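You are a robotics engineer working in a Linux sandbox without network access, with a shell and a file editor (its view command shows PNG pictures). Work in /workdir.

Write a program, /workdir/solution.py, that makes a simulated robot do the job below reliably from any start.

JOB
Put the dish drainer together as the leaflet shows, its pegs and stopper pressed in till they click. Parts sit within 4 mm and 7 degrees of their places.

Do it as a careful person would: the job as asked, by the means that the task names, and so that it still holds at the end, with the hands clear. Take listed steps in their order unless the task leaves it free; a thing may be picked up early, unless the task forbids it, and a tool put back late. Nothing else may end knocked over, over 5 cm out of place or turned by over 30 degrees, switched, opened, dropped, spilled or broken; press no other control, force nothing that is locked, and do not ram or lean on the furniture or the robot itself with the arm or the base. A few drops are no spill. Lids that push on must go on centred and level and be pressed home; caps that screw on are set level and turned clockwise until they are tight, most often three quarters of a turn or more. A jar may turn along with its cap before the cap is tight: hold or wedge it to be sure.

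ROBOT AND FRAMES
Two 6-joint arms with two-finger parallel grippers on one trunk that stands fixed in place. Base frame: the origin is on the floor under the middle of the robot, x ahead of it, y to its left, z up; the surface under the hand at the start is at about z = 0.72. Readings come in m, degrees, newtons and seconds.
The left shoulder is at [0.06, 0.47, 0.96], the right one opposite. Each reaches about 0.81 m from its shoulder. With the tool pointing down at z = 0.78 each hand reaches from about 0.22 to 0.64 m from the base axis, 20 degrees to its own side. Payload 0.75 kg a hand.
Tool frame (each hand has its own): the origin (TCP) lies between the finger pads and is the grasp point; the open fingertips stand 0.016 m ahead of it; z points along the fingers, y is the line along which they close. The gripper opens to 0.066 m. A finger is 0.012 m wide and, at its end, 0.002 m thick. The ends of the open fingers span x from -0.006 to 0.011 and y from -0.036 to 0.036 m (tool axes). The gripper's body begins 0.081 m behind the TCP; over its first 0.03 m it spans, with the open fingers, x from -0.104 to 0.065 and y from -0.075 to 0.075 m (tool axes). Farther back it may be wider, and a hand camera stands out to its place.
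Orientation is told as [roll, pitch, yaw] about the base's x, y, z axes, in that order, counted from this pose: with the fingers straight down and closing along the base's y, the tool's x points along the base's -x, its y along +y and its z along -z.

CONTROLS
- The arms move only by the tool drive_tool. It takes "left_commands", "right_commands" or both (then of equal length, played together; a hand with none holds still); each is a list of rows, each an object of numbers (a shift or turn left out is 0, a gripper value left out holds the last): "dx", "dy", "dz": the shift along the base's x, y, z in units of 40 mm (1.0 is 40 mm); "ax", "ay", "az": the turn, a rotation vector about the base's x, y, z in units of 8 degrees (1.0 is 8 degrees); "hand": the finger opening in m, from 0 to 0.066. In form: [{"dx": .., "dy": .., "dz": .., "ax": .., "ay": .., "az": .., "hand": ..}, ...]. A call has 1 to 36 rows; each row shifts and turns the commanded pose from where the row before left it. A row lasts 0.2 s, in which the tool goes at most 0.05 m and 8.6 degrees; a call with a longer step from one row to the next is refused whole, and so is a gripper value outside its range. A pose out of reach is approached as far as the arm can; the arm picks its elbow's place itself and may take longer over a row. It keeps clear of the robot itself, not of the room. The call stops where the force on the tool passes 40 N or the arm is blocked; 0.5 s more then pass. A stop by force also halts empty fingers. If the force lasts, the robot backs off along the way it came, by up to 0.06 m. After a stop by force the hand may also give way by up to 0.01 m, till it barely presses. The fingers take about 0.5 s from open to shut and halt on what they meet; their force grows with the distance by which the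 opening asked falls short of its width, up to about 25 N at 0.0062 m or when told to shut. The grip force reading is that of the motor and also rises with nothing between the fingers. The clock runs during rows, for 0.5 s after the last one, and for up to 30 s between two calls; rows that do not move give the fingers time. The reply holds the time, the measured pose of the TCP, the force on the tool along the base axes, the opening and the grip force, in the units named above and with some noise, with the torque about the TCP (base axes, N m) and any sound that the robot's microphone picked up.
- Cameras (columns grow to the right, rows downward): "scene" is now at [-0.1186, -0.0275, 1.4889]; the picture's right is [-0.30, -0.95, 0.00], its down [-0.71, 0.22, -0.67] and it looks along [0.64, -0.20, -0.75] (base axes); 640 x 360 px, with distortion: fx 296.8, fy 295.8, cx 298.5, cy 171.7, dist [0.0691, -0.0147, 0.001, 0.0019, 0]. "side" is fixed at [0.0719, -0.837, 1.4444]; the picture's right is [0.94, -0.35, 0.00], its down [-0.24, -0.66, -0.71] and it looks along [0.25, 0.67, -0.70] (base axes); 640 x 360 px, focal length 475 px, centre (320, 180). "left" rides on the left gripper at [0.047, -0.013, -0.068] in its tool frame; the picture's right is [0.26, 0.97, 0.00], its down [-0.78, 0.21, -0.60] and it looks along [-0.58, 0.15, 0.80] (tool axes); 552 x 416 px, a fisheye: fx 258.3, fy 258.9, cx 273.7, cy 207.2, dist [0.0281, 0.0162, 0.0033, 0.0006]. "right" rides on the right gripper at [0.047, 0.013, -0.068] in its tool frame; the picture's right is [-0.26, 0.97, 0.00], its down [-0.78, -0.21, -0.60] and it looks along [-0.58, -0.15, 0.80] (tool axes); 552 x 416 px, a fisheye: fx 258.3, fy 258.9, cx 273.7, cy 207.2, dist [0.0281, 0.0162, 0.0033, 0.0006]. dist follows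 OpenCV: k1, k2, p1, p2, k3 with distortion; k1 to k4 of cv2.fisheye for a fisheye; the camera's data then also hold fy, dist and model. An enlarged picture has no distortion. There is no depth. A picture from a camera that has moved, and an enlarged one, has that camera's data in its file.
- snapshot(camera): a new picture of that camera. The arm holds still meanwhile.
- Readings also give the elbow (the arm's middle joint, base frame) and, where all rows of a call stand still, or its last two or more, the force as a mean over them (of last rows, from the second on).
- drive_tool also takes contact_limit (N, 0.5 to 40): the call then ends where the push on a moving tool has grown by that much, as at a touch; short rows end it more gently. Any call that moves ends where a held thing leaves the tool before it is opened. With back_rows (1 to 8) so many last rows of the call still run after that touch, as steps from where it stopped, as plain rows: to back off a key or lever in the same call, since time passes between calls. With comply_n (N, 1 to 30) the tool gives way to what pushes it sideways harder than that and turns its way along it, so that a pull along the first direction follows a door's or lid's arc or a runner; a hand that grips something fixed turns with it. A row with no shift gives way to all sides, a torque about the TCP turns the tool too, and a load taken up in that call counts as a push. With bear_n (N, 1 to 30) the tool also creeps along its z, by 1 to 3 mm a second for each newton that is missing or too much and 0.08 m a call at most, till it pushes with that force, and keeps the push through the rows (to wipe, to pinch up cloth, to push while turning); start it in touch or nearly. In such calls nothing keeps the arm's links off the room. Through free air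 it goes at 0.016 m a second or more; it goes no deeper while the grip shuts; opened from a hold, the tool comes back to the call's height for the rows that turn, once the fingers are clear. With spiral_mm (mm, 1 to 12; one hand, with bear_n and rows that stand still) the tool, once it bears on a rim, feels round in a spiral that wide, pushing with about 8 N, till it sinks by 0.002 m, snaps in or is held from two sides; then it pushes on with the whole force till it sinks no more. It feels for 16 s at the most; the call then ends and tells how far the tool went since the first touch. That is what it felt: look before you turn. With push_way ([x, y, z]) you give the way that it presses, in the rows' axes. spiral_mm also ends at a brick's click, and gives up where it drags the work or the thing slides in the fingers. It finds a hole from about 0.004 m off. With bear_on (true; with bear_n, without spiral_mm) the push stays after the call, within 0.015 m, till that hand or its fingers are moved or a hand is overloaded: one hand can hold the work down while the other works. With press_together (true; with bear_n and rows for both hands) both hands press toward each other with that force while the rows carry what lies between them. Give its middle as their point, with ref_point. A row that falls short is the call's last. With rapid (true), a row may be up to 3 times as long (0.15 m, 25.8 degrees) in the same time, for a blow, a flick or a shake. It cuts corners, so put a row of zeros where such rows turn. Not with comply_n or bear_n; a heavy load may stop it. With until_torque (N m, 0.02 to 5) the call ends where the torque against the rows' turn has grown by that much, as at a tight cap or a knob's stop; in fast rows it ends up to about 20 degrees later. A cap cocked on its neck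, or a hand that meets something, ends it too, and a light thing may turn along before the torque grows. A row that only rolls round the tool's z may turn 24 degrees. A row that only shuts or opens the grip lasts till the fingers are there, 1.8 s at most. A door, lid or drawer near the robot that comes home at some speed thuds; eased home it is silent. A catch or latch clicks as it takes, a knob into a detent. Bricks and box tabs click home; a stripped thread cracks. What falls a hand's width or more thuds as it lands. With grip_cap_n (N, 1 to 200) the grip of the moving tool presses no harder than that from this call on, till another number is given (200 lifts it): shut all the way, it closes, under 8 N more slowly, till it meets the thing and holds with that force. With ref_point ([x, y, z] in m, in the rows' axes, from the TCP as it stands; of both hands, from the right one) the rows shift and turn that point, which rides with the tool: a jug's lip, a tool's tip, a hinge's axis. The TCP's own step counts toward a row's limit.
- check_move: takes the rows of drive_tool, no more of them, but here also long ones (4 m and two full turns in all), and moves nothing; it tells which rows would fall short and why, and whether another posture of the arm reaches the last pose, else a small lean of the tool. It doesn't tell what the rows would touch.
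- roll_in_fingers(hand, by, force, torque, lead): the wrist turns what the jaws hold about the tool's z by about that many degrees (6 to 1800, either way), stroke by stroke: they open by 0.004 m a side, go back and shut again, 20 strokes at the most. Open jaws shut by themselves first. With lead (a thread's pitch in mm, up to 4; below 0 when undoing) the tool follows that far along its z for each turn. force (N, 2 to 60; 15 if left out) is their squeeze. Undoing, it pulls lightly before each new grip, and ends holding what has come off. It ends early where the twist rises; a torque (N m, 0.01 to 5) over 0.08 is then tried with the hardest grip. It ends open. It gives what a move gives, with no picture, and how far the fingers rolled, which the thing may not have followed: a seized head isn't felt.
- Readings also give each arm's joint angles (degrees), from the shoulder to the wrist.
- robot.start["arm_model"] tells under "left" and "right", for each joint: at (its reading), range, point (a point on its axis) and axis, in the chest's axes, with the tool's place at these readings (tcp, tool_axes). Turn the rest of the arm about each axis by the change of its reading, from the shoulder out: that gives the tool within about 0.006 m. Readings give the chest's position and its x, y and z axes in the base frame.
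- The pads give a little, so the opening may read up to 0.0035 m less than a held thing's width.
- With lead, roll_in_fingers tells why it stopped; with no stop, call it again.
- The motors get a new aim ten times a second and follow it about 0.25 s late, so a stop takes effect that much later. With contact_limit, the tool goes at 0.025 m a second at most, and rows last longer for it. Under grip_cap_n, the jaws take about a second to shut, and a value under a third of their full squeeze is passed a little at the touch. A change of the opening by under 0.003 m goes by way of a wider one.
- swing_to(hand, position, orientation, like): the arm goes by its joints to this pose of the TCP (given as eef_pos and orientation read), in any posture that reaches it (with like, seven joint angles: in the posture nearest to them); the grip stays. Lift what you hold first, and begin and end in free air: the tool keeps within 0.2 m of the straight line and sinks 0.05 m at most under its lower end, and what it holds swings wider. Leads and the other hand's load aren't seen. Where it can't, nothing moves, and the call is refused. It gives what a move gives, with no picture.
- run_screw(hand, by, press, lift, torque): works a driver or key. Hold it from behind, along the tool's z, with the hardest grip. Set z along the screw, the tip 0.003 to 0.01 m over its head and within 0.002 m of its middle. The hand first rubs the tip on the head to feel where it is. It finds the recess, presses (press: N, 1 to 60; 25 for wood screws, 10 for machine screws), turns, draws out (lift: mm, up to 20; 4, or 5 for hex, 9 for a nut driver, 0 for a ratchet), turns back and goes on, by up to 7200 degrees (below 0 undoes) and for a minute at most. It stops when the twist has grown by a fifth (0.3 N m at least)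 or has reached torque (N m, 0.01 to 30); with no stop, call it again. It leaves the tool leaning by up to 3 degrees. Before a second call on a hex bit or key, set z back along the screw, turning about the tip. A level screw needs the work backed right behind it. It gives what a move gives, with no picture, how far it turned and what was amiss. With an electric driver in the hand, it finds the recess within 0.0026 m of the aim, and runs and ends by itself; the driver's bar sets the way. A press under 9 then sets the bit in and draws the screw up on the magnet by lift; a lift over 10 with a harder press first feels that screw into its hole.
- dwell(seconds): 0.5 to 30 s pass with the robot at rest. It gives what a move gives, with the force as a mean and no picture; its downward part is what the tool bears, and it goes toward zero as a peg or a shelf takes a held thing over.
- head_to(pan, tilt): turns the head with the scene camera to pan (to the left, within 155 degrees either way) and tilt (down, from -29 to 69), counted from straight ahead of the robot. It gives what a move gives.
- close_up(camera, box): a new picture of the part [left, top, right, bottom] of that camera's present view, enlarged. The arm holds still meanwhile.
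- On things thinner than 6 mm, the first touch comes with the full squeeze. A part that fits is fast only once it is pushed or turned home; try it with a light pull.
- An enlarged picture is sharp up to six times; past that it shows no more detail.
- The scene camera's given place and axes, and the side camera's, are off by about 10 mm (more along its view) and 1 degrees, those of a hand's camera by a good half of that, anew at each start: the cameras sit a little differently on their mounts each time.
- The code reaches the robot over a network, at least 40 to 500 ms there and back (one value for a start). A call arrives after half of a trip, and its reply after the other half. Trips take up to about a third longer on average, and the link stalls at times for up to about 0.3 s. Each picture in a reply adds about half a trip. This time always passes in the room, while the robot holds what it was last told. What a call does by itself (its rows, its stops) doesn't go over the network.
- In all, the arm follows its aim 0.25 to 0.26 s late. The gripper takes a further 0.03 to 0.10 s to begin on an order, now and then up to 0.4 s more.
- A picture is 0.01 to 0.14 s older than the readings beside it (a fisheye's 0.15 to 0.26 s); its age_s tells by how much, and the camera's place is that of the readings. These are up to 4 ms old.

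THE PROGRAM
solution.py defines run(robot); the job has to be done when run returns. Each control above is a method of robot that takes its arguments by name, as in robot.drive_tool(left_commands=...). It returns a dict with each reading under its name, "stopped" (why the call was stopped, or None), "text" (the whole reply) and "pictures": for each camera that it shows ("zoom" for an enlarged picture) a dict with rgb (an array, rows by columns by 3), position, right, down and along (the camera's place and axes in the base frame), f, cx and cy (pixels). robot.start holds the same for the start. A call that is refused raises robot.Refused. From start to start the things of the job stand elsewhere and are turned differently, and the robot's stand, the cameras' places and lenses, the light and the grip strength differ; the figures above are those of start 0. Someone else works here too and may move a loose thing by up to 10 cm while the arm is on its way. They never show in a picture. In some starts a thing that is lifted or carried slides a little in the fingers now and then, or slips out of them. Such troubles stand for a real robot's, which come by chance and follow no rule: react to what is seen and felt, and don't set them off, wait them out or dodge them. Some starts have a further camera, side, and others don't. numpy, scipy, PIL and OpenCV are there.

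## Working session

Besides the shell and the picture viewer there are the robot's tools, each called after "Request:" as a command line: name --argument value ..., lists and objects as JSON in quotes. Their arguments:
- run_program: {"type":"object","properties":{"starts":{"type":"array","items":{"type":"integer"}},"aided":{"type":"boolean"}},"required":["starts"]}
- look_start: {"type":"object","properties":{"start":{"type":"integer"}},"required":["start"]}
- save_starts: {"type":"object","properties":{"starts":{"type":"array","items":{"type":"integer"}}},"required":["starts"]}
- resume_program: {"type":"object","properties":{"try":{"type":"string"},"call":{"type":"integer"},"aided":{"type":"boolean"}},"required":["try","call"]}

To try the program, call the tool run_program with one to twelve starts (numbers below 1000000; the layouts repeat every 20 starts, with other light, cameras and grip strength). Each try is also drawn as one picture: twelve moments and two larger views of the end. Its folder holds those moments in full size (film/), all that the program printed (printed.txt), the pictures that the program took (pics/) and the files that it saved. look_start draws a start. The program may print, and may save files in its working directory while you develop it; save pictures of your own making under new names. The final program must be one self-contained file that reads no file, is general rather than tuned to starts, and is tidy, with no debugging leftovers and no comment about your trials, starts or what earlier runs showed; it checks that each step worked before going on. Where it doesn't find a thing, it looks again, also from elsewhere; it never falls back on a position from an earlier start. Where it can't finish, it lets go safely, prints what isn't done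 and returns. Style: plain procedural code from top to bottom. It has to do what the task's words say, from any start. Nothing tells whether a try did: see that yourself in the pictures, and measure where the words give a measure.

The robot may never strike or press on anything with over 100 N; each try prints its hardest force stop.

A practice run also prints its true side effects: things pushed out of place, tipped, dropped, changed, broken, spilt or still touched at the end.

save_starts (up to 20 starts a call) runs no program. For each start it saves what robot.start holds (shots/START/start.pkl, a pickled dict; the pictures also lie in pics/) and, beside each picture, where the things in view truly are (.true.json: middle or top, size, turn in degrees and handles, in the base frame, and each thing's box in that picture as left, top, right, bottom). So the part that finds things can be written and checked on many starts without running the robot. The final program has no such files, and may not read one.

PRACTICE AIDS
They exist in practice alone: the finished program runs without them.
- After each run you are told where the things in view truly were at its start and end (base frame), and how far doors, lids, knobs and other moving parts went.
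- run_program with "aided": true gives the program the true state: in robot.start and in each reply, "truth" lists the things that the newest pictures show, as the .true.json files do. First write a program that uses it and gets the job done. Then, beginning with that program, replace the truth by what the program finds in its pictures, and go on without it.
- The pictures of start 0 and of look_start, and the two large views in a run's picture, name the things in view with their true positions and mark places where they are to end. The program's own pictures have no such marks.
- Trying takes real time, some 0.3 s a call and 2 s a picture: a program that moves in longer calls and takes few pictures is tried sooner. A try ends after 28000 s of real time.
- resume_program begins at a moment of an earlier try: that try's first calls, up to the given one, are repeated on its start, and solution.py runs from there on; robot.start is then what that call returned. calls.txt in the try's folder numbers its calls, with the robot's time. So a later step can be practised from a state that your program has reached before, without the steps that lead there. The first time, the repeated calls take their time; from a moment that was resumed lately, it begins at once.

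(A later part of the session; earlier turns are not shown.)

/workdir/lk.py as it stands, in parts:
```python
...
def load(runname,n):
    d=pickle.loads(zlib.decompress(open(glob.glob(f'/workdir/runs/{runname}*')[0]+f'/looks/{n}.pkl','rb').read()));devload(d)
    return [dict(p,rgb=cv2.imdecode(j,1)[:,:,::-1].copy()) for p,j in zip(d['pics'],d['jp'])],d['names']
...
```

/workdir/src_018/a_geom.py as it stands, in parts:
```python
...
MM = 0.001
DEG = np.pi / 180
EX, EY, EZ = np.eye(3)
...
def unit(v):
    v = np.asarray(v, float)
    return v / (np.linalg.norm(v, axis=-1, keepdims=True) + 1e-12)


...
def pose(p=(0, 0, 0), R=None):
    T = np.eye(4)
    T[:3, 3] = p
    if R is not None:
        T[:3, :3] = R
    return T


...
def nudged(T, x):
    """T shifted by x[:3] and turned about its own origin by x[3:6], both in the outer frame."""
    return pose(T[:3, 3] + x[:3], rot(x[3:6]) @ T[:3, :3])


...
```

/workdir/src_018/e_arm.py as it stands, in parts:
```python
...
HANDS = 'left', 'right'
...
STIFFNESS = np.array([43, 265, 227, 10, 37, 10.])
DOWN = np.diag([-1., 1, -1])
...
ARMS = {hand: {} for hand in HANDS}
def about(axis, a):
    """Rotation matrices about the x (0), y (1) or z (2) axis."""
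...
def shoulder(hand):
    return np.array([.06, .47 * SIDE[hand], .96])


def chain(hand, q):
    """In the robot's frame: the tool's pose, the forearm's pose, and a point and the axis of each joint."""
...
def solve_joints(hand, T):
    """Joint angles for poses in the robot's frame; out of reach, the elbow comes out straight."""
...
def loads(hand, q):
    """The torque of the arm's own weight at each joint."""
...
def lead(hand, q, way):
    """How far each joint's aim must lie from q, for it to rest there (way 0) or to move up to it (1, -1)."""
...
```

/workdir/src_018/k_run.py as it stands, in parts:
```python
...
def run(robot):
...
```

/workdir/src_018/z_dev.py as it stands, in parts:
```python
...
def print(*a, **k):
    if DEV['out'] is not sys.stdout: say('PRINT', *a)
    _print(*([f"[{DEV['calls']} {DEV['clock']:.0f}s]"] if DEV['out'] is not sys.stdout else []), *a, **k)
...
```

View /workdir/pics/a.png

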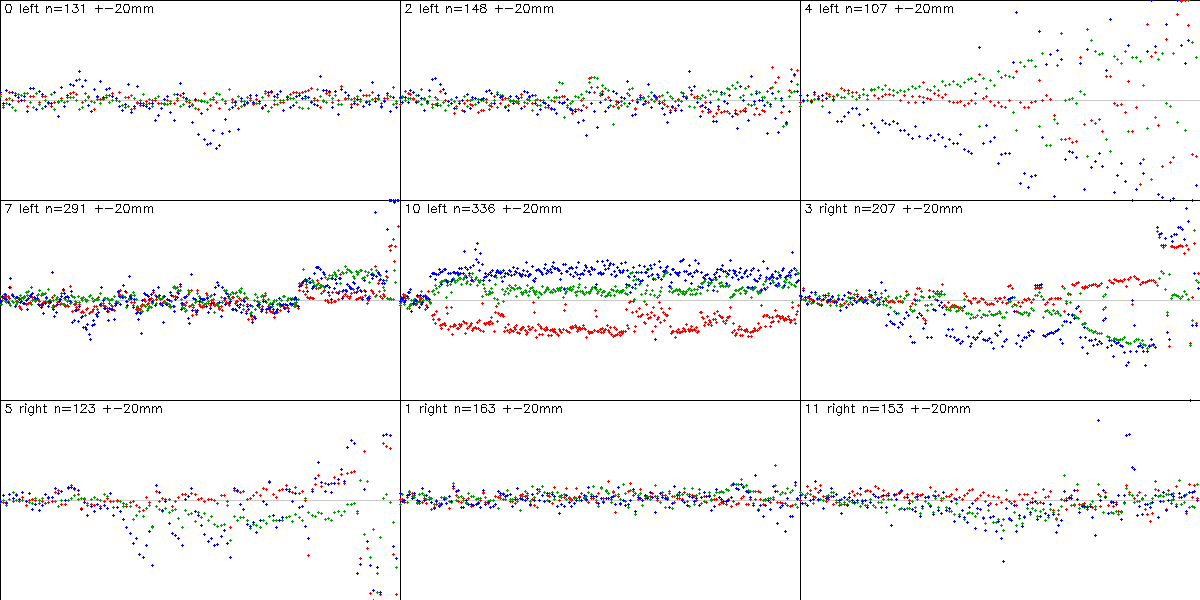

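```bash
cd /workdir; cat > fr.py <<'EOF'
import sys,pickle,zlib,glob
SRC=sys.argv[2] if len(sys.argv)>2 else 'src_018'
exec(''.join(open(f).read() for f in sorted(glob.glob(SRC+'/[a-e]_*.py'))))
rows=[]
for ri,d in enumerate(sorted(glob.glob(f'runs/{sys.argv[1]}*'))):
    L=pickle.loads(zlib.decompress(open(d+'/log.pkl','rb').read())); c=0; aim={}; hist={h:[] for h in HANDS}
    for i,(n,a,b) in enumerate(L):
        if n not in('look','follow'): c+=1; last=(n,a,b)
        if n=='swing_to':
            r,p,y=np.radians(a['orientation']); aim[a['hand']]=pose(a['position'],about(2,y)@about(1,p)@about(0,r)@DOWN)
        if n=='drive_tool':
            h=[k for k in a if 'commands' in k][0][:-9]
            for row in a[h+'_commands']:
                s=np.array([row.get(k,0) for k in('dx','dy','dz','ax','ay','az')],float)
                if h in aim:
                    aim[h]=nudged(aim[h],np.r_[(s[:3]*40).round(1)*MM,(s[3:]*8).round(2)*DEG]); hist[h]=hist[h][-30:]+[solve_joints(h,aim[h])]
            if b['stopped']: aim.pop(h,0)
        if n!='follow' or a not in aim: continue
        q0,path,q,l=b; h=a
        nrows=len(last[1][h+'_commands'])
        if nrows!=len(path)+4 and len(path)<30: continue
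        steps=np.diff(np.vstack([q0,path]),axis=0); ways=np.sign(steps)*(abs(steps).sum(0)>.05*DEG); w=ways[-1]
        H=np.array(hist[h]); y=H[-2]-q; run=np.zeros(6)
        for j in range(6):
            k=len(steps)-1
            while k>=0 and steps[k,j]*w[j]>=0: run[j]+=abs(steps[k,j]); k-=1
        ARMS[h]['learnt']=l*0
        rows.append(dict(r=ri,h=h,c=c,q=path[-1],w=w,y=y/DEG,run=run/DEG,load=loads(h,path[-1]),prior=lead(h,path[-1],w)/DEG,miss=(path[-1]-q)/DEG,n=len(path),v=abs(steps[-1])/DEG,l=l/DEG,op=last[2][h+'_gripper_width'],ff=last[2][h+'_finger_force'],ease=(H[-1]-H[-2])/DEG))
pickle.dump(rows,open('/tmp/fr.pkl','wb')); print(len(rows))
EOF
python fr.py 018; cat > fr5.py <<'EOF'
import pickle,numpy as np
np.set_printoptions(precision=3, suppress=True, linewidth=220)
rows=pickle.load(open('/tmp/fr.pkl','rb'))
rs=lambda x:1.48*np.median(abs(x-np.median(x)))
def rfit(X,y):
    w=np.ones(len(y))
    for _ in range(8):
        b=np.linalg.lstsq(X*w[:,None],y*w,rcond=None)[0]; e=y-X@b; w=1/np.sqrt(1+(e/(2*rs(e)))**2)
    return b,e
good=[r for r in rows if abs(r['l']).max()<1.3 and not (r['r']==10 and r['h']=='left')]
print(len(good))
for j in range(6):
  for lo,hi in ((.3,1),(1,4),(4,999)):
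    R=[r for r in good if lo<r['run'][j]<=hi and r['w'][j]]
    w=np.array([r['w'][j] for r in R]); ld=np.array([r['load'][j] for r in R]); y=np.array([r['y'][j] for r in R]); p=np.array([r['prior'][j] for r in R])
    X=np.c_[np.ones(len(R)),ld,w,w*abs(ld)]
    b,e=rfit(X,y)
    G=np.array([r['r']*2+(r['h']=='left') for r in R]); e2=e.copy(); bs=[]
    for g in set(G):
        k=G==g
        if k.sum()>12: bb,e2[k]=rfit(X[k][:,[0,2]],e[k]); bs.append(bb)
    print(j,lo,len(R),'b',b,'prior res %.2f'%(1.48*np.median(abs(y-p))),'fit %.2f'%rs(e),'per-run %.2f'%rs(e2),'sd',np.std(bs,0) if bs else '','load',np.percentile(ld,[5,50,95]).round(1))
EOF
python fr5.py
```

```text
3154
1810
0 0.3 687 b [0.004 0.    0.122 0.   ] prior res 0.10 fit 0.07 per-run 0.07 sd [0.103 0.099] load [0. 0. 0.]
0 1 228 b [-0.003  0.     0.135  0.   ] prior res 0.11 fit 0.10 per-run 0.10 sd [0.254 0.34 ] load [0. 0. 0.]
0 4 632 b [-0.002  0.     0.135  0.   ] prior res 0.12 fit 0.10 per-run 0.09 sd [0.412 0.418] load [0. 0. 0.]
1 0.3 460 b [ 0.36  -0.208  0.393  0.082] prior res 0.19 fit 0.18 per-run 0.15 sd [0.044 0.045] load [ 8.3  9.8 10.4]
1 1 537 b [-0.158 -0.159  0.562  0.076] prior res 0.15 fit 0.15 per-run 0.15 sd [0.775 0.087] load [ 5.9  8.7 10.1]
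1 4 792 b [-0.088 -0.164  0.584  0.067] prior res 0.19 fit 0.18 per-run 0.17 sd [0.599 0.165] load [ 3.8  8.3 10.1]
2 0.3 503 b [-0.189 -0.045  0.268  0.003] prior res 0.27 fit 0.26 per-run 0.23 sd [0.836 0.837] load [2.4 3.6 4.1]
2 1 449 b [ 0.017 -0.105  0.312  0.005] prior res 0.26 fit 0.22 per-run 0.20 sd [0.061 0.122] load [1.6 3.4 4. ]
2 4 762 b [-0.087 -0.071  0.327  0.009] prior res 0.27 fit 0.24 per-run 0.25 sd [0.914 0.087] load [1.8 3.6 4. ]
3 0.3 689 b [-0.006 -0.986  0.13   0.273] prior res 0.19 fit 0.18 per-run 0.16 sd [0.122 0.109] load [-0.2  0.   0.2]
3 1 271 b [-0.048 -0.745  0.172  0.356] prior res 0.23 fit 0.23 per-run 0.22 sd [0.146 0.245] load [-0.3  0.   0.3]
3 4 663 b [-0.007 -0.689  0.13   0.233] prior res 0.21 fit 0.19 per-run 0.19 sd [0.108 0.286] load [-0.4 -0.   0.4]
4 0.3 256 b [-0.056 -0.612  0.239 -0.159] prior res 0.25 fit 0.21 per-run 0.19 sd [0.104 0.18 ] load [-0.3  0.1  0.3]
4 1 702 b [-0.024 -0.472  0.242 -0.003] prior res 0.22 fit 0.22 per-run 0.21 sd [0.586 0.591] load [-0.4  0.1  0.3]
4 4 838 b [-0.012 -0.441  0.183  0.08 ] prior res 0.21 fit 0.19 per-run 0.19 sd [0.122 0.134] load [-0.4 -0.   0.2]
5 0.3 665 b [0.01 0.   0.16 0.  ] prior res 0.20 fit 0.20 per-run 0.19 sd [0.07  0.172] load [-0.  0.  0.]
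5 1 257 b [0.053 0.    0.252 0.   ] prior res 0.29 fit 0.31 per-run 0.32 sd [0.405 0.661] load [-0.  0.  0.]
5 4 743 b [-0.014  0.     0.202 -0.   ] prior res 0.25 fit 0.26 per-run 0.22 sd [0.172 0.344] load [-0.  0.  0.]
```

```bash
cd /workdir; cat > fr6.py <<'EOF'
import sys,pickle,zlib,glob
exec(''.join(open(f).read() for f in sorted(glob.glob('src_018/[a-e]_*.py'))))
np.set_printoptions(precision=2, suppress=True, linewidth=220)
rows=pickle.load(open('/tmp/fr.pkl','rb'))
rs=lambda x:1.48*np.median(abs(x-np.median(x,0)),0)
def model(r):
    ld=r['load']; return (np.array([.13,.53,.31,.14,.21,.18])+np.array([0,.075,0,.28,0,0])*abs(ld))*r['w']-np.array([0,.173,.098,.75,.47,0])*ld
good=[r for r in rows if abs(r['l']).max()<1.3 and not (r['r']==10 and r['h']=='left')]
for r in good: r['e']=model(r)-r['y']
print('all',np.median([r['e'] for r in good],0),rs(np.array([r['e'] for r in good])))
P=[r for r in good if r['n']==9 and r['ff']>8]
print(len(P),'pecks',np.median([r['e'] for r in P],0),rs(np.array([r['e'] for r in P])))
for r in P:
    h,q=r['h'],r['q']; T,_,pts,ax=chain(h,q); tip=T[:3,3]-EZ*.07
    J=np.cross(ax,tip-pts).T; rad=unit((tip-shoulder(h))*[1,1,0]); B=np.array([rad,np.cross(EZ,rad),EZ])
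    r['x']=B@J@(r['e']*DEG)/MM; u=B@J@(J[2]/STIFFNESS); r['u']=u/u[2]; r['o']=B@ax.T@r['e']
    r['lat']=(r['x']-r['u']*r['x'][2])[:2]
for lo,hi in((30,50),(50,60),(60,75),(75,130)):
    R=[r for r in P if lo<=r['q'][2]/DEG<hi]; X=np.array([r['x'] for r in R]); La=np.array([r['lat'] for r in R])
    k=(abs(X)<5).all(1)
    print(lo,len(R),'med',np.median(X,0),'sd',rs(X),'u',np.median([r['u'] for r in R],0),'lat sd',rs(La),'slope',np.polyfit(X[k,2],X[k,0],1)[0].round(2),'ori',rs(np.array([r['o'] for r in R])))
prs=[(a,b) for a,b in zip(P,P[1:]) if a['r']==b['r'] and a['h']==b['h'] and b['c']-a['c']<6]
for key in('e','x','o'):
    A=np.array([a[key] for a,b in prs]);B=np.array([b[key] for a,b in prs]); print(key,len(prs),'sd',rs(A),'white part',rs(A-B)/2**.5)
EOF
python fr6.py
```

```text
all [-0.    0.03 -0.    0.01  0.03  0.  ] [0.08 0.18 0.25 0.19 0.21 0.23]
511 pecks [-0.01  0.04  0.    0.01  0.05  0.01] [0.06 0.17 0.31 0.18 0.25 0.21]
30 95 med [-0.5  -0.06 -0.42] sd [1.11 0.65 1.59] u [ 0.58 -0.06  1.  ] lat sd [0.78 0.89] slope 0.39 ori [0.14 0.23 0.17]
50 158 med [-0.15 -0.1  -1.03] sd [1.36 0.9  1.87] u [ 0.61 -0.13  1.  ] lat sd [1.02 1.05] slope 0.39 ori [0.15 0.27 0.17]
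60 167 med [-0.56 -0.12 -0.22] sd [1.   0.73 1.17] u [0.73 0.05 1.  ] lat sd [0.97 0.91] slope 0.27 ori [0.11 0.2  0.14]
75 91 med [-0.33  0.02 -0.32] sd [1.04 0.61 1.28] u [ 0.87 -0.06  1.  ] lat sd [1.02 0.64] slope 0.52 ori [0.11 0.18 0.23]
e 385 sd [0.07 0.17 0.31 0.18 0.24 0.21] white part [0.06 0.12 0.21 0.1  0.18 0.15]
x 385 sd [1.19 0.77 1.54] white part [0.89 0.63 1.06]
o 385 sd [0.13 0.22 0.18] white part [0.08 0.16 0.1 ]
```

```bash
cd /workdir; grep -E "HEARD" runs/01[5-8]*/out.txt | grep -v "snap" | cut -c6-190; python - <<'EOF'
import pickle,zlib,numpy as np,glob,re
for s in ('221','223','227'):
    L=[x for x in pickle.loads(zlib.decompress(open(f'/workdir/runs/018_start{s}/log.pkl','rb').read())) if x[0] not in('look','follow')]
    for c,(n,kw,r) in enumerate(L,1):
        if r.get('stopped') and 'left the tool' in r['stopped']:
            h=[k for k in kw if 'commands' in k][0][:-9]
            k=c-1
            while not any(row.get('hand')==0 for row in L[k][1].get(h+'_commands',[])): k-=1
            print(s,c,h,'grasp at',k+1,L[k][2]['clock'],L[k][2][h+'_eef_pos'],'->',r['clock'],r[h+'_eef_pos'],[x for x in r if 'row' in x],len(kw[h+'_commands']),r[h+'_gripper_width'],r.get('heard'))
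            for j in range(k,c-1):
                if L[j][0]=='drive_tool': print('    ',j+1,L[j][2]['clock'],L[j][2][h+'_eef_pos'],L[j][2][h+'_gripper_width'],L[j][2][h+'_finger_force']) if c-j<9 else 0
EOF
```

```text
018_start221/out.txt:[572 1132s] drive_tool HEARD None STOPPED stopped in row 8 (left hand): the held thing left the tool; the commanded pose is now the measured one
018_start223/out.txt:[554 1678s] drive_tool HEARD None STOPPED stopped in row 17 (left hand): the held thing left the tool; the commanded pose is now the measured one
018_start227/out.txt:[234 518s] drive_tool HEARD None STOPPED stopped in row 9 (right hand): the held thing left the tool; the commanded pose is now the measured one
018_start227/out.txt:[842 1920s] drive_tool HEARD thud STOPPED None
018_start230/out.txt:[1214 2320s] drive_tool HEARD thud, thud, thud, thud STOPPED None
221 572 left grasp at 547 1071.6 [0.3405, 0.0291, 0.9672] -> 1132.0 [0.5492, 0.1611, 0.7691] ['stopped in row 8 (left hand)'] 8 0.0 None
     566 1118.0 [0.5599, 0.1467, 0.811] 0.0105 19.8
     567 1120.2 [0.5566, 0.1495, 0.8039] 0.0105 20.0
     568 1122.6 [0.557, 0.1505, 0.7994] 0.0105 20.1
     569 1124.9 [0.558, 0.1497, 0.7979] 0.0105 19.6
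     570 1127.1 [0.5571, 0.1498, 0.7976] 0.0105 19.6
     571 1129.3 [0.5571, 0.1511, 0.7968] 0.0105 19.9
223 554 left grasp at 459 1390.4 [0.4606, 0.3494, 0.8337] -> 1678.3 [0.5074, 0.097, 0.8756] ['stopped in row 17 (left hand)'] 18 0.0 None
     550 1650.3 [0.5046, 0.0953, 0.8891] 0.0036 25.0
     551 1657.6 [0.5049, 0.0949, 0.8932] 0.0036 25.0
     552 1665.3 [0.5053, 0.0948, 0.8951] 0.0036 25.1
     553 1674.1 [0.4959, 0.1059, 0.9757] 0.0036 25.2
227 234 right grasp at 230 507.5 [0.2756, -0.1988, 0.7573] -> 517.6 [0.2807, -0.1871, 0.9218] ['stopped in row 9 (right hand)'] 36 0.0001 None
     230 507.5 [0.2756, -0.1988, 0.7573] 0.0234 27.9
     231 510.3 [0.275, -0.1981, 0.7825] 0.0234 28.0
     233 513.7 [0.2751, -0.1977, 0.7827] 0.0234 28.1
```

```bash
cd /workdir; cat > lc.py <<'EOF'
import sys,glob,re,numpy as np
np.set_printoptions(precision=2,suppress=True)
def val(l):
    return np.array(re.findall(r'-?[\d.]+',l.split('] ',1)[1].split('tilt')[0]),float).reshape(-1,3)
D={}
for f in sorted(glob.glob(f'runs/{sys.argv[1]}*/out.txt')):
    L=[l for l in open(f) if not re.search(r'\] L\d',l)];n=0
    for a,b in zip(L,L[1:]):
        if 'INSERT' in a: kind=a.split()[4];n=0
        if 'tilt' in a and ' held ' in b and 'tilt' in b and re.search(' (peck|PECK) ',a):
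            n+=1; key=(kind,'contact' if 'PECK' in a else 'first' if n==1 else 'later')
            D.setdefault(key,[]).extend(val(b)-val(a))
for k in sorted(D):
    X=np.array(D[k]); print(k,len(X),'med',np.median(X,0),'sd',1.48*np.median(abs(X-np.median(X,0)),0),'p90',np.percentile(abs(X),90,axis=0))
EOF
python lc.py 018; awk '{n=substr($1,2)+0} n>=175&&n<=222' runs/018_start236/out.txt | grep -v " L[0-9]" | cut -c1-130 | head -24
```

```text
('cup', 'contact') 6 med [ 0.  -0.2 -0.1] sd [0.59 0.22 0.52] p90 [0.5  0.4  0.85]
('cup', 'first') 18 med [-0.4  -0.5  -0.35] sd [0.44 1.04 0.3 ] p90 [2.04 2.53 1.51]
('cup', 'later') 66 med [-1.6  -1.55 -0.3 ] sd [2.07 1.41 0.96] p90 [3.5  2.6  1.95]
('divider', 'contact') 6 med [-0.1  -0.4   0.05] sd [0.74 0.44 0.37] p90 [1.05 0.7  0.85]
('divider', 'first') 6 med [-0.6  -0.8   0.15] sd [0.59 0.3  0.15] p90 [1.45 1.   0.25]
('divider', 'later') 2 med [-0.05 -0.6  -0.05] sd [0.07 0.   0.07] p90 [0.09 0.6  0.09]
('hoop', 'contact') 90 med [ 0.1 -0.1  0.2] sd [0.44 0.52 0.44] p90 [1.   1.4  0.91]
('hoop', 'first') 124 med [0.  0.1 0.2] sd [0.44 0.44 0.59] p90 [1.   1.27 0.9 ]
('hoop', 'later') 292 med [0.6 0.4 0.3] sd [1.18 1.78 0.59] p90 [2.5  4.28 1.5 ]
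('peg', 'contact') 21 med [-0.1  0.  -0.1] sd [0.59 1.04 0.74] p90 [1.1 1.5 1.5]
('peg', 'first') 26 med [-0.3  -0.35 -0.1 ] sd [0.59 0.89 0.67] p90 [1.   2.55 1.4 ]
('peg', 'later') 57 med [-0.3 -0.8 -0.1] sd [1.04 1.92 0.59] p90 [5.64 5.24 1.44]
('rail', 'contact') 80 med [-0.4  0.   0.2] sd [0.89 1.18 1.26] p90 [1.31 1.41 3.32]
('rail', 'first') 62 med [-0.05  0.    0.1 ] sd [1.11 0.89 0.3 ] p90 [1.49 1.1  0.59]
('rail', 'later') 172 med [0.6 0.  0. ] sd [0.89 1.11 0.74] p90 [1.5  1.4  1.79]
('stopper', 'contact') 17 med [-0.3 -0.1  0.4] sd [0.59 0.44 0.44] p90 [1.14 0.72 0.88]
('stopper', 'first') 14 med [-0.05 -0.1  -0.1 ] sd [0.96 0.44 0.3 ] p90 [1.27 0.57 0.57]
('stopper', 'later') 26 med [ 0.   -0.2   0.25] sd [0.89 0.44 0.3 ] p90 [1.15 0.9  0.6 ]
[175 417s] fingers left 40 -> 40.2
[179 421s] SEATED rail 1 [ 0.  -0.4 -0.4  0.2 -0.4 -0.4] tilt [-0.9 -0. ] tray [-0.4  0. ] 0.0
[179 421s] ===== ('rail', 1)
[181 421s] PICK left rail 2 cost 0.8 [ 0.   0.  12.5] z [-0.02 -0.01 -1.  ] at [-192.69  208.03    0.48] axis [0.02 0.01 1.  ]
[187 436s] peck [-0.49 -0.65 -4.05]
[189 440s] peck [ 2.85 -3.31 -3.42]
[191 444s] peck [ 3.2  -4.11 -3.44]
[193 449s] peck [ 2.31 -3.25 -3.29]
[195 451s] fingers left 0 -> 23.2
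[197 454s] held 
[197 454s] ===== ('rail', 1)
[197 454s] INSERT left rail 2 z [ 0.    0.01 -1.  ] q [-42.  50.  68.  -1.  61.  47.]
[202 468s] held [-4.4  2.5 26.8 -7.4  2.5 24.8] tilt [ 0.4 -0.5]
[203 474s] peck [-3.8  4.5 14.2 -4.8  4.5 11.6] tilt [ 1.3 -0.7]
[206 474s] held [-4.   5.2 14.3 -5.4  5.3 12.1] tilt [ 1.2 -0.6]
[207 480s] peck [-2.9  4.3 15.  -3.9  4.3 12.4] tilt [ 1.  -0.7]
[208 484s] peck [-3.7  3.6 13.8 -4.2  3.6 11.2] tilt [ 0.8 -0.7]
[209 487s] peck [-3.   2.6 11.6 -3.3  2.6  9. ] tilt [ 1.  -0.7]
[210 492s] PECK [-0.3 -0.5  5.8 -0.4 -0.5  6.5] tilt [0.1 0.2]
[213 492s] held [-0.8  0.7  5.  -0.8  0.7  7.8] tilt [0.2 0.7]
[214 498s] peck [-1.7  1.7 14.6 -1.6  1.7 13.6] tilt [ 0.5 -0.2]
[217 498s] held [-1.6  2.7 14.  -2.   2.7 13.8] tilt [ 1.1 -0.1]
[218 505s] peck [-0.7  0.7 13.9 -1.1  0.7 13. ] tilt [ 0.3 -0.2]
[219 508s] peck [-0.8 -0.  12.7 -1.1 -0.  12.9] tilt [0.2 0.1]
```

```bash
cd /workdir; python - <<'EOF'
import glob,re
for f in sorted(glob.glob('runs/018*/out.txt')):
    L=open(f).read().split('\n'); s=''
    for i,l in enumerate(L):
        if 'INSERT' in l: cur=l.split()[4]; z=l.split('z [')[1].split(']')[0].split()[2]; seq=[]
        if 'PICK' in l: g=l.split('[')[2].split(']')[0].split()[2]
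        if 'HANDOVER' in l: g=l.split('[')[2].split(']')[0].split()[2]
        if ' push ' in l: seq.append(l.split()[3].split('.')[0]+':'+(l.split('[')[2].split(']')[0].split()[2] if 'tilt' in l else '?'))
        if 'snap' in l: s+=f"\n   {cur} g{g} z{z} {' '.join(seq)} -> {L[i+1].split()[3]}"
    print(f[14:17],s)
EOF
awk '{n=substr($1,2)+0} n>=540&&n<=574' runs/018_start221/out.txt | grep -v " L[0-9]" | cut -c1-130
```

```text
220 
   stopper g19. z-0.99 1:0.5 -> 3.0
   peg g112. z-0.97 1:14.4 1:7.9 1:5.5 1:4.7 3:2.4 -> 3.0
   peg g112. z-0.78 1:10.3 1:8.6 1:8.4 3:4.3 3:3.6 5:3.5 -> 7.0
   peg g112. z-0.97 1:15.2 1:14.2 3:10.2 3:6.8 3:5.6 5:5. -> 7.0
221 
   stopper g19. z-0.99  -> 1.0
   peg g112. z-0.66 1:11. 1:7. 1:5.7 3:4.9 5:4.5 -> 7.0
   peg g112. z-0.66 1:12.8 1:11.5 3:5.7 3:4.5 -> 5.0
222 
   stopper g19. z-0.98 1:0.4 -> 3.0
223 
   stopper g24. z-0.99 1:1.4 -> 3.0
   peg g112. z-0.87 1:14.3 1:13.9 3:7.8 3:5.9 3:5.8 5:5.4 -> 7.0
   peg g112. z-0.96 1:8.9 1:4. 1:3.8 3:1.4 -> 5.0
   peg g112. z-0.45 1:14.1 1:13.6 3:10.8 3:7.1 3:6.8 5:5.5 -> 7.0
227 
   stopper g19. z-0.95  -> 1.0
228 
   stopper g19. z-1. 1:0.8 -> 3.0
229 
   stopper g19. z-0.99 1:1.1 -> 3.0
   peg g112. z-0.64 1:12.2 1:8.4 1:7.9 3:5.8 3:5.7 -> 5.0
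   peg g50. z-0.5 1:13.2 1:11.6 1:9.3 1:6.6 1:5.5 3:2.7 3:1.7 -> 5.0
230 
   stopper g24. z-0.82 1:0. -> 3.0
   peg g112. z-0.77 1:12.4 1:11.6 3:5.4 -> 3.0
232 
   stopper g24. z-0.8 1:2.8 -> 1.0
234 
   stopper g19. z-0.99  -> 1.0
   peg g112. z-0.5 1:15.8 3:3.7 3:4.1 5:3.9 -> 7.0
   peg g50. z-0.5 1:14.3 1:10.9 1:7.8 1:7.6 3:5.7 3:5.4 -> 5.0
   peg g112. z-0.8 1:13.6 1:8.9 1:7.1 1:6.7 3:4.5 3:3.2 -> 5.0
236 
   stopper g19. z-0.98 1:-0.2 -> 3.0
239 
   stopper g19. z-1.  -> 1.0
   peg g112. z-0.64 1:5.7 1:5.1 -> 3.0
   peg g112. z-0.97 1:14.7 1:10.8 1:8.6 1:7.4 3:7.2 5:6.5 -> 7.0
[545 1070s] peck [ 0.78  0.26 -1.12]
[547 1072s] fingers left 0 -> 10.5
[548 1073s] fingers right 28 -> 28.3
[550 1076s] held 
[550 1076s] ===== ('peg', 2)
[550 1076s] INSERT left peg 2 z [ 0.23 -0.84 -0.5 ] q [-18.  51.  84. -88.  48. -51.]
[550 1076s] path 5
[556 1099s] held [-1.4  4.8 30.5] tilt [-0.5 -1.4]
[557 1104s] peck [-2.1  1.3 21. ] tilt [ 0.5 -0.3]
[560 1104s] held [-2.1  1.7 21.4] tilt [ 0.5 -0.2]
[561 1109s] peck [ 0.1  0.4 23.1] tilt [-0.1  0.2]
[562 1114s] PECK [ 0.  -1.  17.7] tilt [-0.  0.]
[565 1114s] held [ 0.1 -0.  17.6] tilt [-0.  -0.4]
[566 1118s] push 1.0 [ 1.1 -0.6 18.6] tilt [-0.4  0.2] [0.2, -0.3, 7.0]
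[567 1120s] push 3.0 [-2.2  4.  11.2] tilt [-0.5 -1.7] [2.8, -1.5, 4.1]
[568 1123s] push 3.0 [-1.8  4.3  6.8] tilt [-0.8 -1.2] [-8.4, 2.8, 9.8]
[569 1125s] push 3.0 [-0.9  3.   5.4] tilt [-0.7 -1. ] [-7.2, 2.1, 11.0]
[570 1127s] push 5.0 [-1.5  3.4  5.2] tilt [-1.4 -1.6] [-6.0, 1.7, 12.9]
[571 1129s] push 7.0 [-1.4  4.8  4.5] tilt [-1.8 -2.2] [-5.8, -1.4, 14.9]
[572 1132s] drive_tool HEARD None STOPPED stopped in row 8 (left hand): the held thing left the tool; the commanded pose is now th
[572 1132s] PRINT Trouble: the left arm was stopped: stopped in row 8 (left hand): the held thing left the tool; the commanded pos
[572 1132s] RECOVER
[574 1135s] fingers left 26 -> 25.9
```

```bash
cd /workdir; for s in 227 230; do awk '{n=substr($1,2)+0} n>=23&&n<=146' runs/018_start$s/out.txt | grep -E "PICK|PUTD|HANDO|Trouble|INSERT|fingers|AMISS" | sed 's/ [0-9]*s\]//; s/  */ /g' | cut -c1-150 | head -$((s==227?32:8)); done; python - <<'EOF'
import pickle,zlib
L=[x for x in pickle.loads(zlib.decompress(open(f'/workdir/runs/018_start227/log.pkl','rb').read())) if x[0] not in('look','follow')]
last=None
for c,(n,kw,r) in enumerate(L[:146],1):
    if n=='drive_tool' and any('hand' in row and len(row)==1 for k in kw for row in kw[k]):
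        for r2 in (r,next(x[2] for x in L[c:] if x[0]=='drive_tool')):
            for t in r2['truth']:
                if 'stopper' in t['name']: print(c,{k:v for k,v in t.items() if k in('centre','yaw','tilt','turn','tilt_deg','yaw_deg')},end=' ')
        print()
EOF
```

```text
[33 PICK right stopper 1 cost 50.6 [0. 0. 8.] z [-0.04 -0.04 -1. ] at [-225.97 -361.22 5.95] axis [-0.79 0.04 -0.61]
[38 L19 r:stopper1=64/154 odd 0.6 r0.1mm/0.03 stopper 1:AMISS 0.1s
[41 fingers right 0 -> 29.5
[43 PUTDOWN right [ 32.45 -448.02 8.63] [-0.92 -0.07 -0.39]
[49 fingers right 44 -> 44.3
[53 L25 s:cup1=163/350 odd 2.3 cup 1:AMISS 0.2s
[56 PICK right stopper 1 cost 49.0 [0. 0. 8.] z [-0.26 0.05 -0.97] at [ 31.4 -451.8 8.56] axis [-0.9 0.04 -0.42]
[64 fingers right 0 -> 29.7
[66 PUTDOWN right [ -29.4 -472.86 8.63] [-0.9 0.2 -0.39]
[71 fingers right 44 -> 44.8
[78 PICK right stopper 1 cost 49.0 [0. 0. 8.] z [-0.25 0.18 -0.95] at [ -27.82 -468.92 8.83] axis [-0.9 0.08 -0.43]
[86 fingers right 0 -> 29.2
[88 PUTDOWN right [-148.16 -136.74 18.63] [-0.72 -0.57 -0.39]
[94 fingers right 44 -> 44.4
[101 PICK right stopper 1 cost 12.0 [0. 0. 8.] z [ 0.15 0.45 -0.88] at [-149.14 -137.73 18.6 ] axis [-0.71 -0.56 -0.42]
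[115 fingers right 0 -> 29.7
[117 PUTDOWN right [ -4.43 -484.11 -2.62] [0.32 0.66 0.68]
[124 fingers right 44 -> 44.7
[127 PRINT Trouble: no stopper gets to its seat
[132 PICK right stopper 1 cost 0.8 [ 0. 0. 19.] z [-0.42 -0.3 -0.86] at [ -2.07 -486.69 -0.82] axis [0.54 0.51 0.67]
[142 fingers right 0 -> 13.8
[144 INSERT right stopper 1 z [-0.3 0. -0.95] q [33. 46. 78. 9. 71. 33.]
[33 PICK right stopper 1 cost 12.2 [0. 0. 8.] z [-0.31 0.09 -0.95] at [-224.59 -358.56 5.21] axis [-0.93 0.07 -0.37]
[41 fingers right 0 -> 29.5
[43 HANDOVER right 8.0 [ 0. 0. 24.]
[55 fingers left 0 -> 14.3
[56 fingers right 44 -> 44.4
[58 INSERT left stopper 1 z [ 0.27 -0.51 -0.82] q [-53. 64. 46. -10. 36. 14.]
[79 fingers left 29 -> 29.6
[83 PICK left rail 1 cost 0.6 [ 0. 0. 13.21] z [-0.06 -0.16 -0.99] at [-190.06 79.97 -2.06] axis [-0.02 0. 1. ]
41 {'centre': [0.245, -0.437, 0.734], 'yaw': -52.0, 'tilt': 114} 41 {'centre': [0.245, -0.438, 0.759], 'yaw': -52.0, 'tilt': 114} 
49 {'centre': [0.503, -0.532, 0.732], 'yaw': -9.0, 'tilt': 114} 49 {'centre': [0.503, -0.532, 0.732], 'yaw': -9.0, 'tilt': 114} 
64 {'centre': [0.504, -0.531, 0.734], 'yaw': -5.0, 'tilt': 114} 64 {'centre': [0.505, -0.531, 0.759], 'yaw': -4.0, 'tilt': 114} 
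71 {'centre': [0.444, -0.547, 0.732], 'yaw': -52.0, 'tilt': 114} 71 {'centre': [0.444, -0.547, 0.732], 'yaw': -52.0, 'tilt': 114} 
86 {'centre': [0.444, -0.548, 0.733], 'yaw': -52.0, 'tilt': 114} 86 {'centre': [0.444, -0.549, 0.758], 'yaw': -52.0, 'tilt': 114} 
94 {'centre': [0.326, -0.226, 0.742], 'yaw': -22.0, 'tilt': 113} 94 {'centre': [0.326, -0.226, 0.742], 'yaw': -22.0, 'tilt': 113} 
115 {'centre': [0.326, -0.225, 0.743], 'yaw': -21.0, 'tilt': 114} 115 {'centre': [0.326, -0.226, 0.767], 'yaw': -21.0, 'tilt': 114} 
124 {'centre': [0.492, -0.561, 0.736], 'yaw': 125.0, 'tilt': 47} 124 {'centre': [0.493, -0.561, 0.736], 'yaw': 125.0, 'tilt': 48} 
142 {'centre': [0.493, -0.562, 0.736], 'yaw': 124.0, 'tilt': 48} 142 {'centre': [0.493, -0.563, 0.765], 'yaw': 124.0, 'tilt': 48} 
```

```bash
cd /workdir && wc -l src/*.py && cat src/a_geom.py src/e_arm.py
```

```text
    85 src/a_geom.py
   138 src/b_shape.py
   109 src/c_models.py
   255 src/d_vision.py
   159 src/e_arm.py
   233 src/f_belief.py
   278 src/g_find.py
   300 src/h_plan.py
   140 src/i_choose.py
   287 src/j_act.py
   184 src/k_run.py
   110 src/z_dev.py
  2278 total
from itertools import islice, product

import numpy as np
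import cv2
from scipy.spatial import ConvexHull
from scipy.spatial.transform import Rotation

cv2.setNumThreads(1)
RNG = np.random.default_rng(1)
MM = 0.001
DEG = np.pi / 180
EX, EY, EZ = np.eye(3)


class Trouble(Exception):
    """A step did not go as planned."""


# ---------------------------------------------------------------- geometry

def unit(v):
    v = np.asarray(v, float)
    return v / (np.linalg.norm(v, axis=-1, keepdims=True) + 1e-12)


def rot(v):
    """Rotation matrix of a rotation vector."""
    return cv2.Rodrigues(np.array(v, float))[0]


def rotvec(R):
    """Rotation vector of a rotation matrix."""
    w = np.array([R[2, 1] - R[1, 2], R[0, 2] - R[2, 0], R[1, 0] - R[0, 1]]) / 2
    s, c = np.linalg.norm(w), (np.trace(R[:3, :3]) - 1) / 2
    if s < 1e-3 and c < 0:
        return cv2.Rodrigues(np.array(R[:3, :3]))[0].ravel()
    return w * (np.arctan2(s, c) / s if s > 1e-12 else 1.0)


def pose(p=(0, 0, 0), R=None):
    T = np.eye(4)
    T[:3, 3] = p
    if R is not None:
        T[:3, :3] = R
    return T


def turned(v):
    return pose(R=rot(v))


def inv(T):
    return pose(-T[:3, :3].T @ T[:3, 3], T[:3, :3].T)


def apply(T, P):
    return np.asarray(P, float) @ T[:3, :3].T + T[:3, 3]


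def nudged(T, x):
    """T shifted by x[:3] and turned about its own origin by x[3:6], both in the outer frame."""
    return pose(T[:3, 3] + x[:3], rot(x[3:6]) @ T[:3, :3])


def shifted(T, d):
    return pose(T[:3, 3] + d, T[:3, :3])


def difference(A, B):
    """The x for which nudged(B, x) is A."""
    return np.r_[A[:3, 3] - B[:3, 3], rotvec(A[:3, :3] @ B[:3, :3].T)]


def angle(a, b):
    return np.arccos(np.clip(unit(a) @ unit(b), -1, 1))


def turn_between(a, b):
    """The smallest rotation that takes direction a to direction b."""
    return rot(unit(np.cross(a, b)) * angle(a, b))


def spread(*groups):
    """A diagonal square root of a covariance, from groups of standard deviations."""
    return np.diag(np.concatenate([np.atleast_1d(g) for g in groups]).astype(float))


# ---------------------------------------------------------------- the arms

HANDS = 'left', 'right'
OTHER = dict(left='right', right='left')
SIDE = dict(left=1, right=-1)
UPPER_ARM, KINK, FOREARM_LENGTH, HAND_LENGTH = np.hypot(.0595, .3), np.arctan2(.0595, .3), .3, .1998
LOWEST = np.array([-120, -70, 25, -140, 12, -168]) * DEG
HIGHEST = np.array([120, 67, 162, 140, 118, 168]) * DEG
STIFFNESS = np.array([43, 265, 227, 10, 37, 10.])
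DOWN = np.diag([-1., 1, -1])
WIDE = 66 * MM

STATE = {}
ARMS = {hand: {} for hand in HANDS}


def about(axis, a):
    """Rotation matrices about the x (0), y (1) or z (2) axis."""
    R = np.zeros((*np.shape(a), 3, 3))
    i, j = (axis + 1) % 3, (axis + 2) % 3
    R[..., axis, axis] = 1
    R[..., i, i] = R[..., j, j] = np.cos(a)
    R[..., j, i] = np.sin(a)
    R[..., i, j] = -np.sin(a)
    return R


def shoulder(hand):
    return np.array([.06, .47 * SIDE[hand], .96])


def chain(hand, q):
    """In the robot's frame: the tool's pose, the forearm's pose, and a point and the axis of each joint."""
    waist = about(2, q[0])
    upper = waist @ about(1, q[1])
    fore = upper @ about(1, q[2]) @ about(2, q[3])
    tool = fore @ about(1, q[4]) @ about(2, q[5])
    root = shoulder(hand)
    elbow = root + upper @ [.0595, 0, .3]
    wrist = elbow + fore[:, 2] * FOREARM_LENGTH
    return (pose(wrist + tool[:, 2] * HAND_LENGTH, tool), pose(elbow, fore),
            np.array([root, root, elbow, wrist, wrist, wrist]),
            np.array([EZ, waist[:, 1], waist[:, 1], fore[:, 2], fore[:, 1], tool[:, 2]]))


def jacobian(hand, q):
    T, _, points, axes = chain(hand, q)
    return np.vstack([np.cross(axes, T[:3, 3] - points).T, axes.T])


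def solve_joints(hand, T):
    """Joint angles for poses in the robot's frame; out of reach, the elbow comes out straight."""
    w = T[..., :3, 3] - T[..., :3, 2] * HAND_LENGTH - shoulder(hand)
    c = ((w ** 2).sum(-1) - UPPER_ARM ** 2 - FOREARM_LENGTH ** 2) / (2 * UPPER_ARM * FOREARM_LENGTH)
    bend = np.arccos(np.clip(c, -1, 1))
    waist = np.arctan2(w[..., 1], w[..., 0])
    upper = (np.arctan2(np.hypot(w[..., 0], w[..., 1]), w[..., 2])
             - np.arctan2(FOREARM_LENGTH * np.sin(bend), UPPER_ARM + FOREARM_LENGTH * np.cos(bend)))
    M = about(1, -upper - bend) @ about(2, -waist) @ T[..., :3, :3]
    return np.stack([waist, upper - KINK, bend + KINK, np.arctan2(M[..., 1, 2], M[..., 0, 2]),
                     np.arccos(np.clip(M[..., 2, 2], -1, 1)), np.arctan2(M[..., 2, 1], -M[..., 2, 0])], -1)


def loads(hand, q):
    """The torque of the arm's own weight at each joint."""
    T, _, points, axes = chain(hand, q)
    masses = (points[2], 1.0, 2), (points[3], 1.0, 3), (T[:3, 3], .3, 6)
    torque = np.zeros(6)
    for point, mass, n in masses:
        lever = point - points[:n]
        torque[:n] += 9.81 * mass * (axes[:n, 1] * lever[:, 0] - axes[:n, 0] * lever[:, 1])
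    return torque


def lead(hand, q, way):
    """How far each joint's aim must lie from q, for it to rest there (way 0) or to move up to it (1, -1)."""
    load = loads(hand, q)
    friction = np.array([.18, .52, .02, .15, .19, .17]) + np.array([0, .08, .1, .4, .2, 0]) * abs(load)
    up, down = ARMS[hand]['learnt']
    return ((friction * way - np.array([0, .175, .12, .6, .28, 0]) * load) * DEG
            + (up + down) / 2 + way * (up - down) / 2)


def read_pose(reply, hand):
    roll, pitch, yaw = np.radians(reply[hand + '_orientation'])
    return pose(reply[hand + '_eef_pos'], about(2, yaw) @ about(1, pitch) @ about(0, roll) @ DOWN)


def take_readings(reply):
    """Notes each arm's joint angles, made finer by the reading of its pose, its opening, and any click."""
    for hand in HANDS:
        q = np.radians(np.delete(reply[hand + '_joint angles'], 2))
        q[[0, 3, 5]] *= -SIDE[hand]
        weight = np.r_[[1 / (.1 * MM)] * 3, [1 / (.1 * DEG)] * 3]
        A = np.vstack([jacobian(hand, q) * weight[:, None], np.eye(6) / (.05 * DEG)])
        miss = difference(read_pose(reply, hand), chain(hand, q)[0])
        q += np.linalg.lstsq(A, np.r_[miss * weight, np.zeros(6)], rcond=None)[0]
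        ARMS[hand].update(q=q, opening=reply[hand + '_gripper_width'])
    STATE['snapped'] = STATE.get('snapped') or 'snap' in str(reply.get('heard'))
    return reply


def swing(hand, q):
    """Goes through free air by the robot's own means, after which the commanded pose is known."""
    aim = chain(hand, q + lead(hand, q, 0))[0]
    R = aim[:3, :3] @ DOWN
    angles = np.degrees([np.arctan2(R[2, 1], R[2, 2]), -np.arcsin(R[2, 0]), np.arctan2(R[1, 0], R[0, 0])])
    like = np.degrees(np.insert(q * np.where([1, 0, 0, 1, 0, 1], -SIDE[hand], 1), 2, 0))
    take_readings(STATE['robot'].swing_to(hand=hand, position=aim[:3, 3].tolist(), orientation=angles.tolist(),
                                          like=like.tolist()))
    ARMS[hand].update(aim=aim, aim_known=True)


def send(hand, aims, opening=None):
    """Commands these joint angles, a row each. The fingers narrow at the start, or widen at the end."""
    arm, rows, poses = ARMS[hand], [], [ARMS[hand]['aim']]
    for q in aims:
        step = difference(chain(hand, q)[0], poses[-1])
        n = int(max(np.linalg.norm(step[:3]) / .048, np.linalg.norm(step[3:]) / (8.3 * DEG))) + 1
        for _ in range(n):
            values = np.r_[step[:3] / .04, step[3:] / (8 * DEG)] / n
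            rows.append(dict(zip(('dx', 'dy', 'dz', 'ax', 'ay', 'az'), values.tolist())))
            poses.append(nudged(poses[-1], step / n))
    if opening is not None:
        rows[0 if opening < arm['opening'] else max(0, len(rows) - 5)]['hand'] = float(opening)
    for i in range(0, len(rows), 36):
        reply = take_readings(STATE['robot'].drive_tool(**{hand + '_commands': rows[i:i + 36]}))
        arm['aim'] = poses[min(i + 36, len(rows))]
        if reply['stopped']:
            arm.update(aim=chain(hand, arm['q'] + lead(hand, arm['q'], 0))[0], aim_known=False)
            raise Trouble(f"the {hand} arm was stopped: {reply['stopped']}")


def follow(hand, path, opening=None, gain=.35, onward=()):
    """Drives the joints along a path, and onward after a pause, making up for sag and friction; leaves them at ease.

    What they miss the end by is learnt for the next time with this gain."""
    arm = ARMS[hand]
    steps = np.diff(np.vstack([arm['q'], path]), axis=0)
    ways = np.sign(steps) * (abs(steps).sum(0) > .05 * DEG)
    rest = [path[-1]] * 3 + ([*onward, *[onward[-1]] * 3] if len(onward) else [])
    aims = [q + lead(hand, q, way) for q, way in zip([*path, *rest], [*ways, *[ways[-1]] * len(rest)])]
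    send(hand, aims + [rest[-1] + lead(hand, rest[-1], 0)], opening)
    miss = rest[-1] - arm['q']
    if arm['aim_known'] and abs(miss).max() < 1.5 * DEG:
        arm['learnt'] += gain * np.clip(miss, -.5 * DEG, .5 * DEG) * [ways[-1] > 0, ways[-1] < 0]


def joint_line(hand, a, b, pace=1.0):
    """Rows of joint angles from a to b that start and end gently."""
    tools = [chain(hand, a + (b - a) * t)[0] for t in np.linspace(0, 1, 7)]
    steps = np.array([difference(u, v) for u, v in zip(tools, tools[1:])])
    rows = max(np.linalg.norm(steps[:, :3], axis=1).max() * 6 / .03,
               np.linalg.norm(steps[:, 3:], axis=1).max() * 6 / (6.5 * DEG), abs(b - a).max() / (7 * DEG))
    speed = np.ones(int(rows / pace) + 3)
    speed[[0, -1]], speed[[1, -2]] = .25, .65
    return a + (b - a) * (np.cumsum(speed) / speed.sum())[:, None]
```

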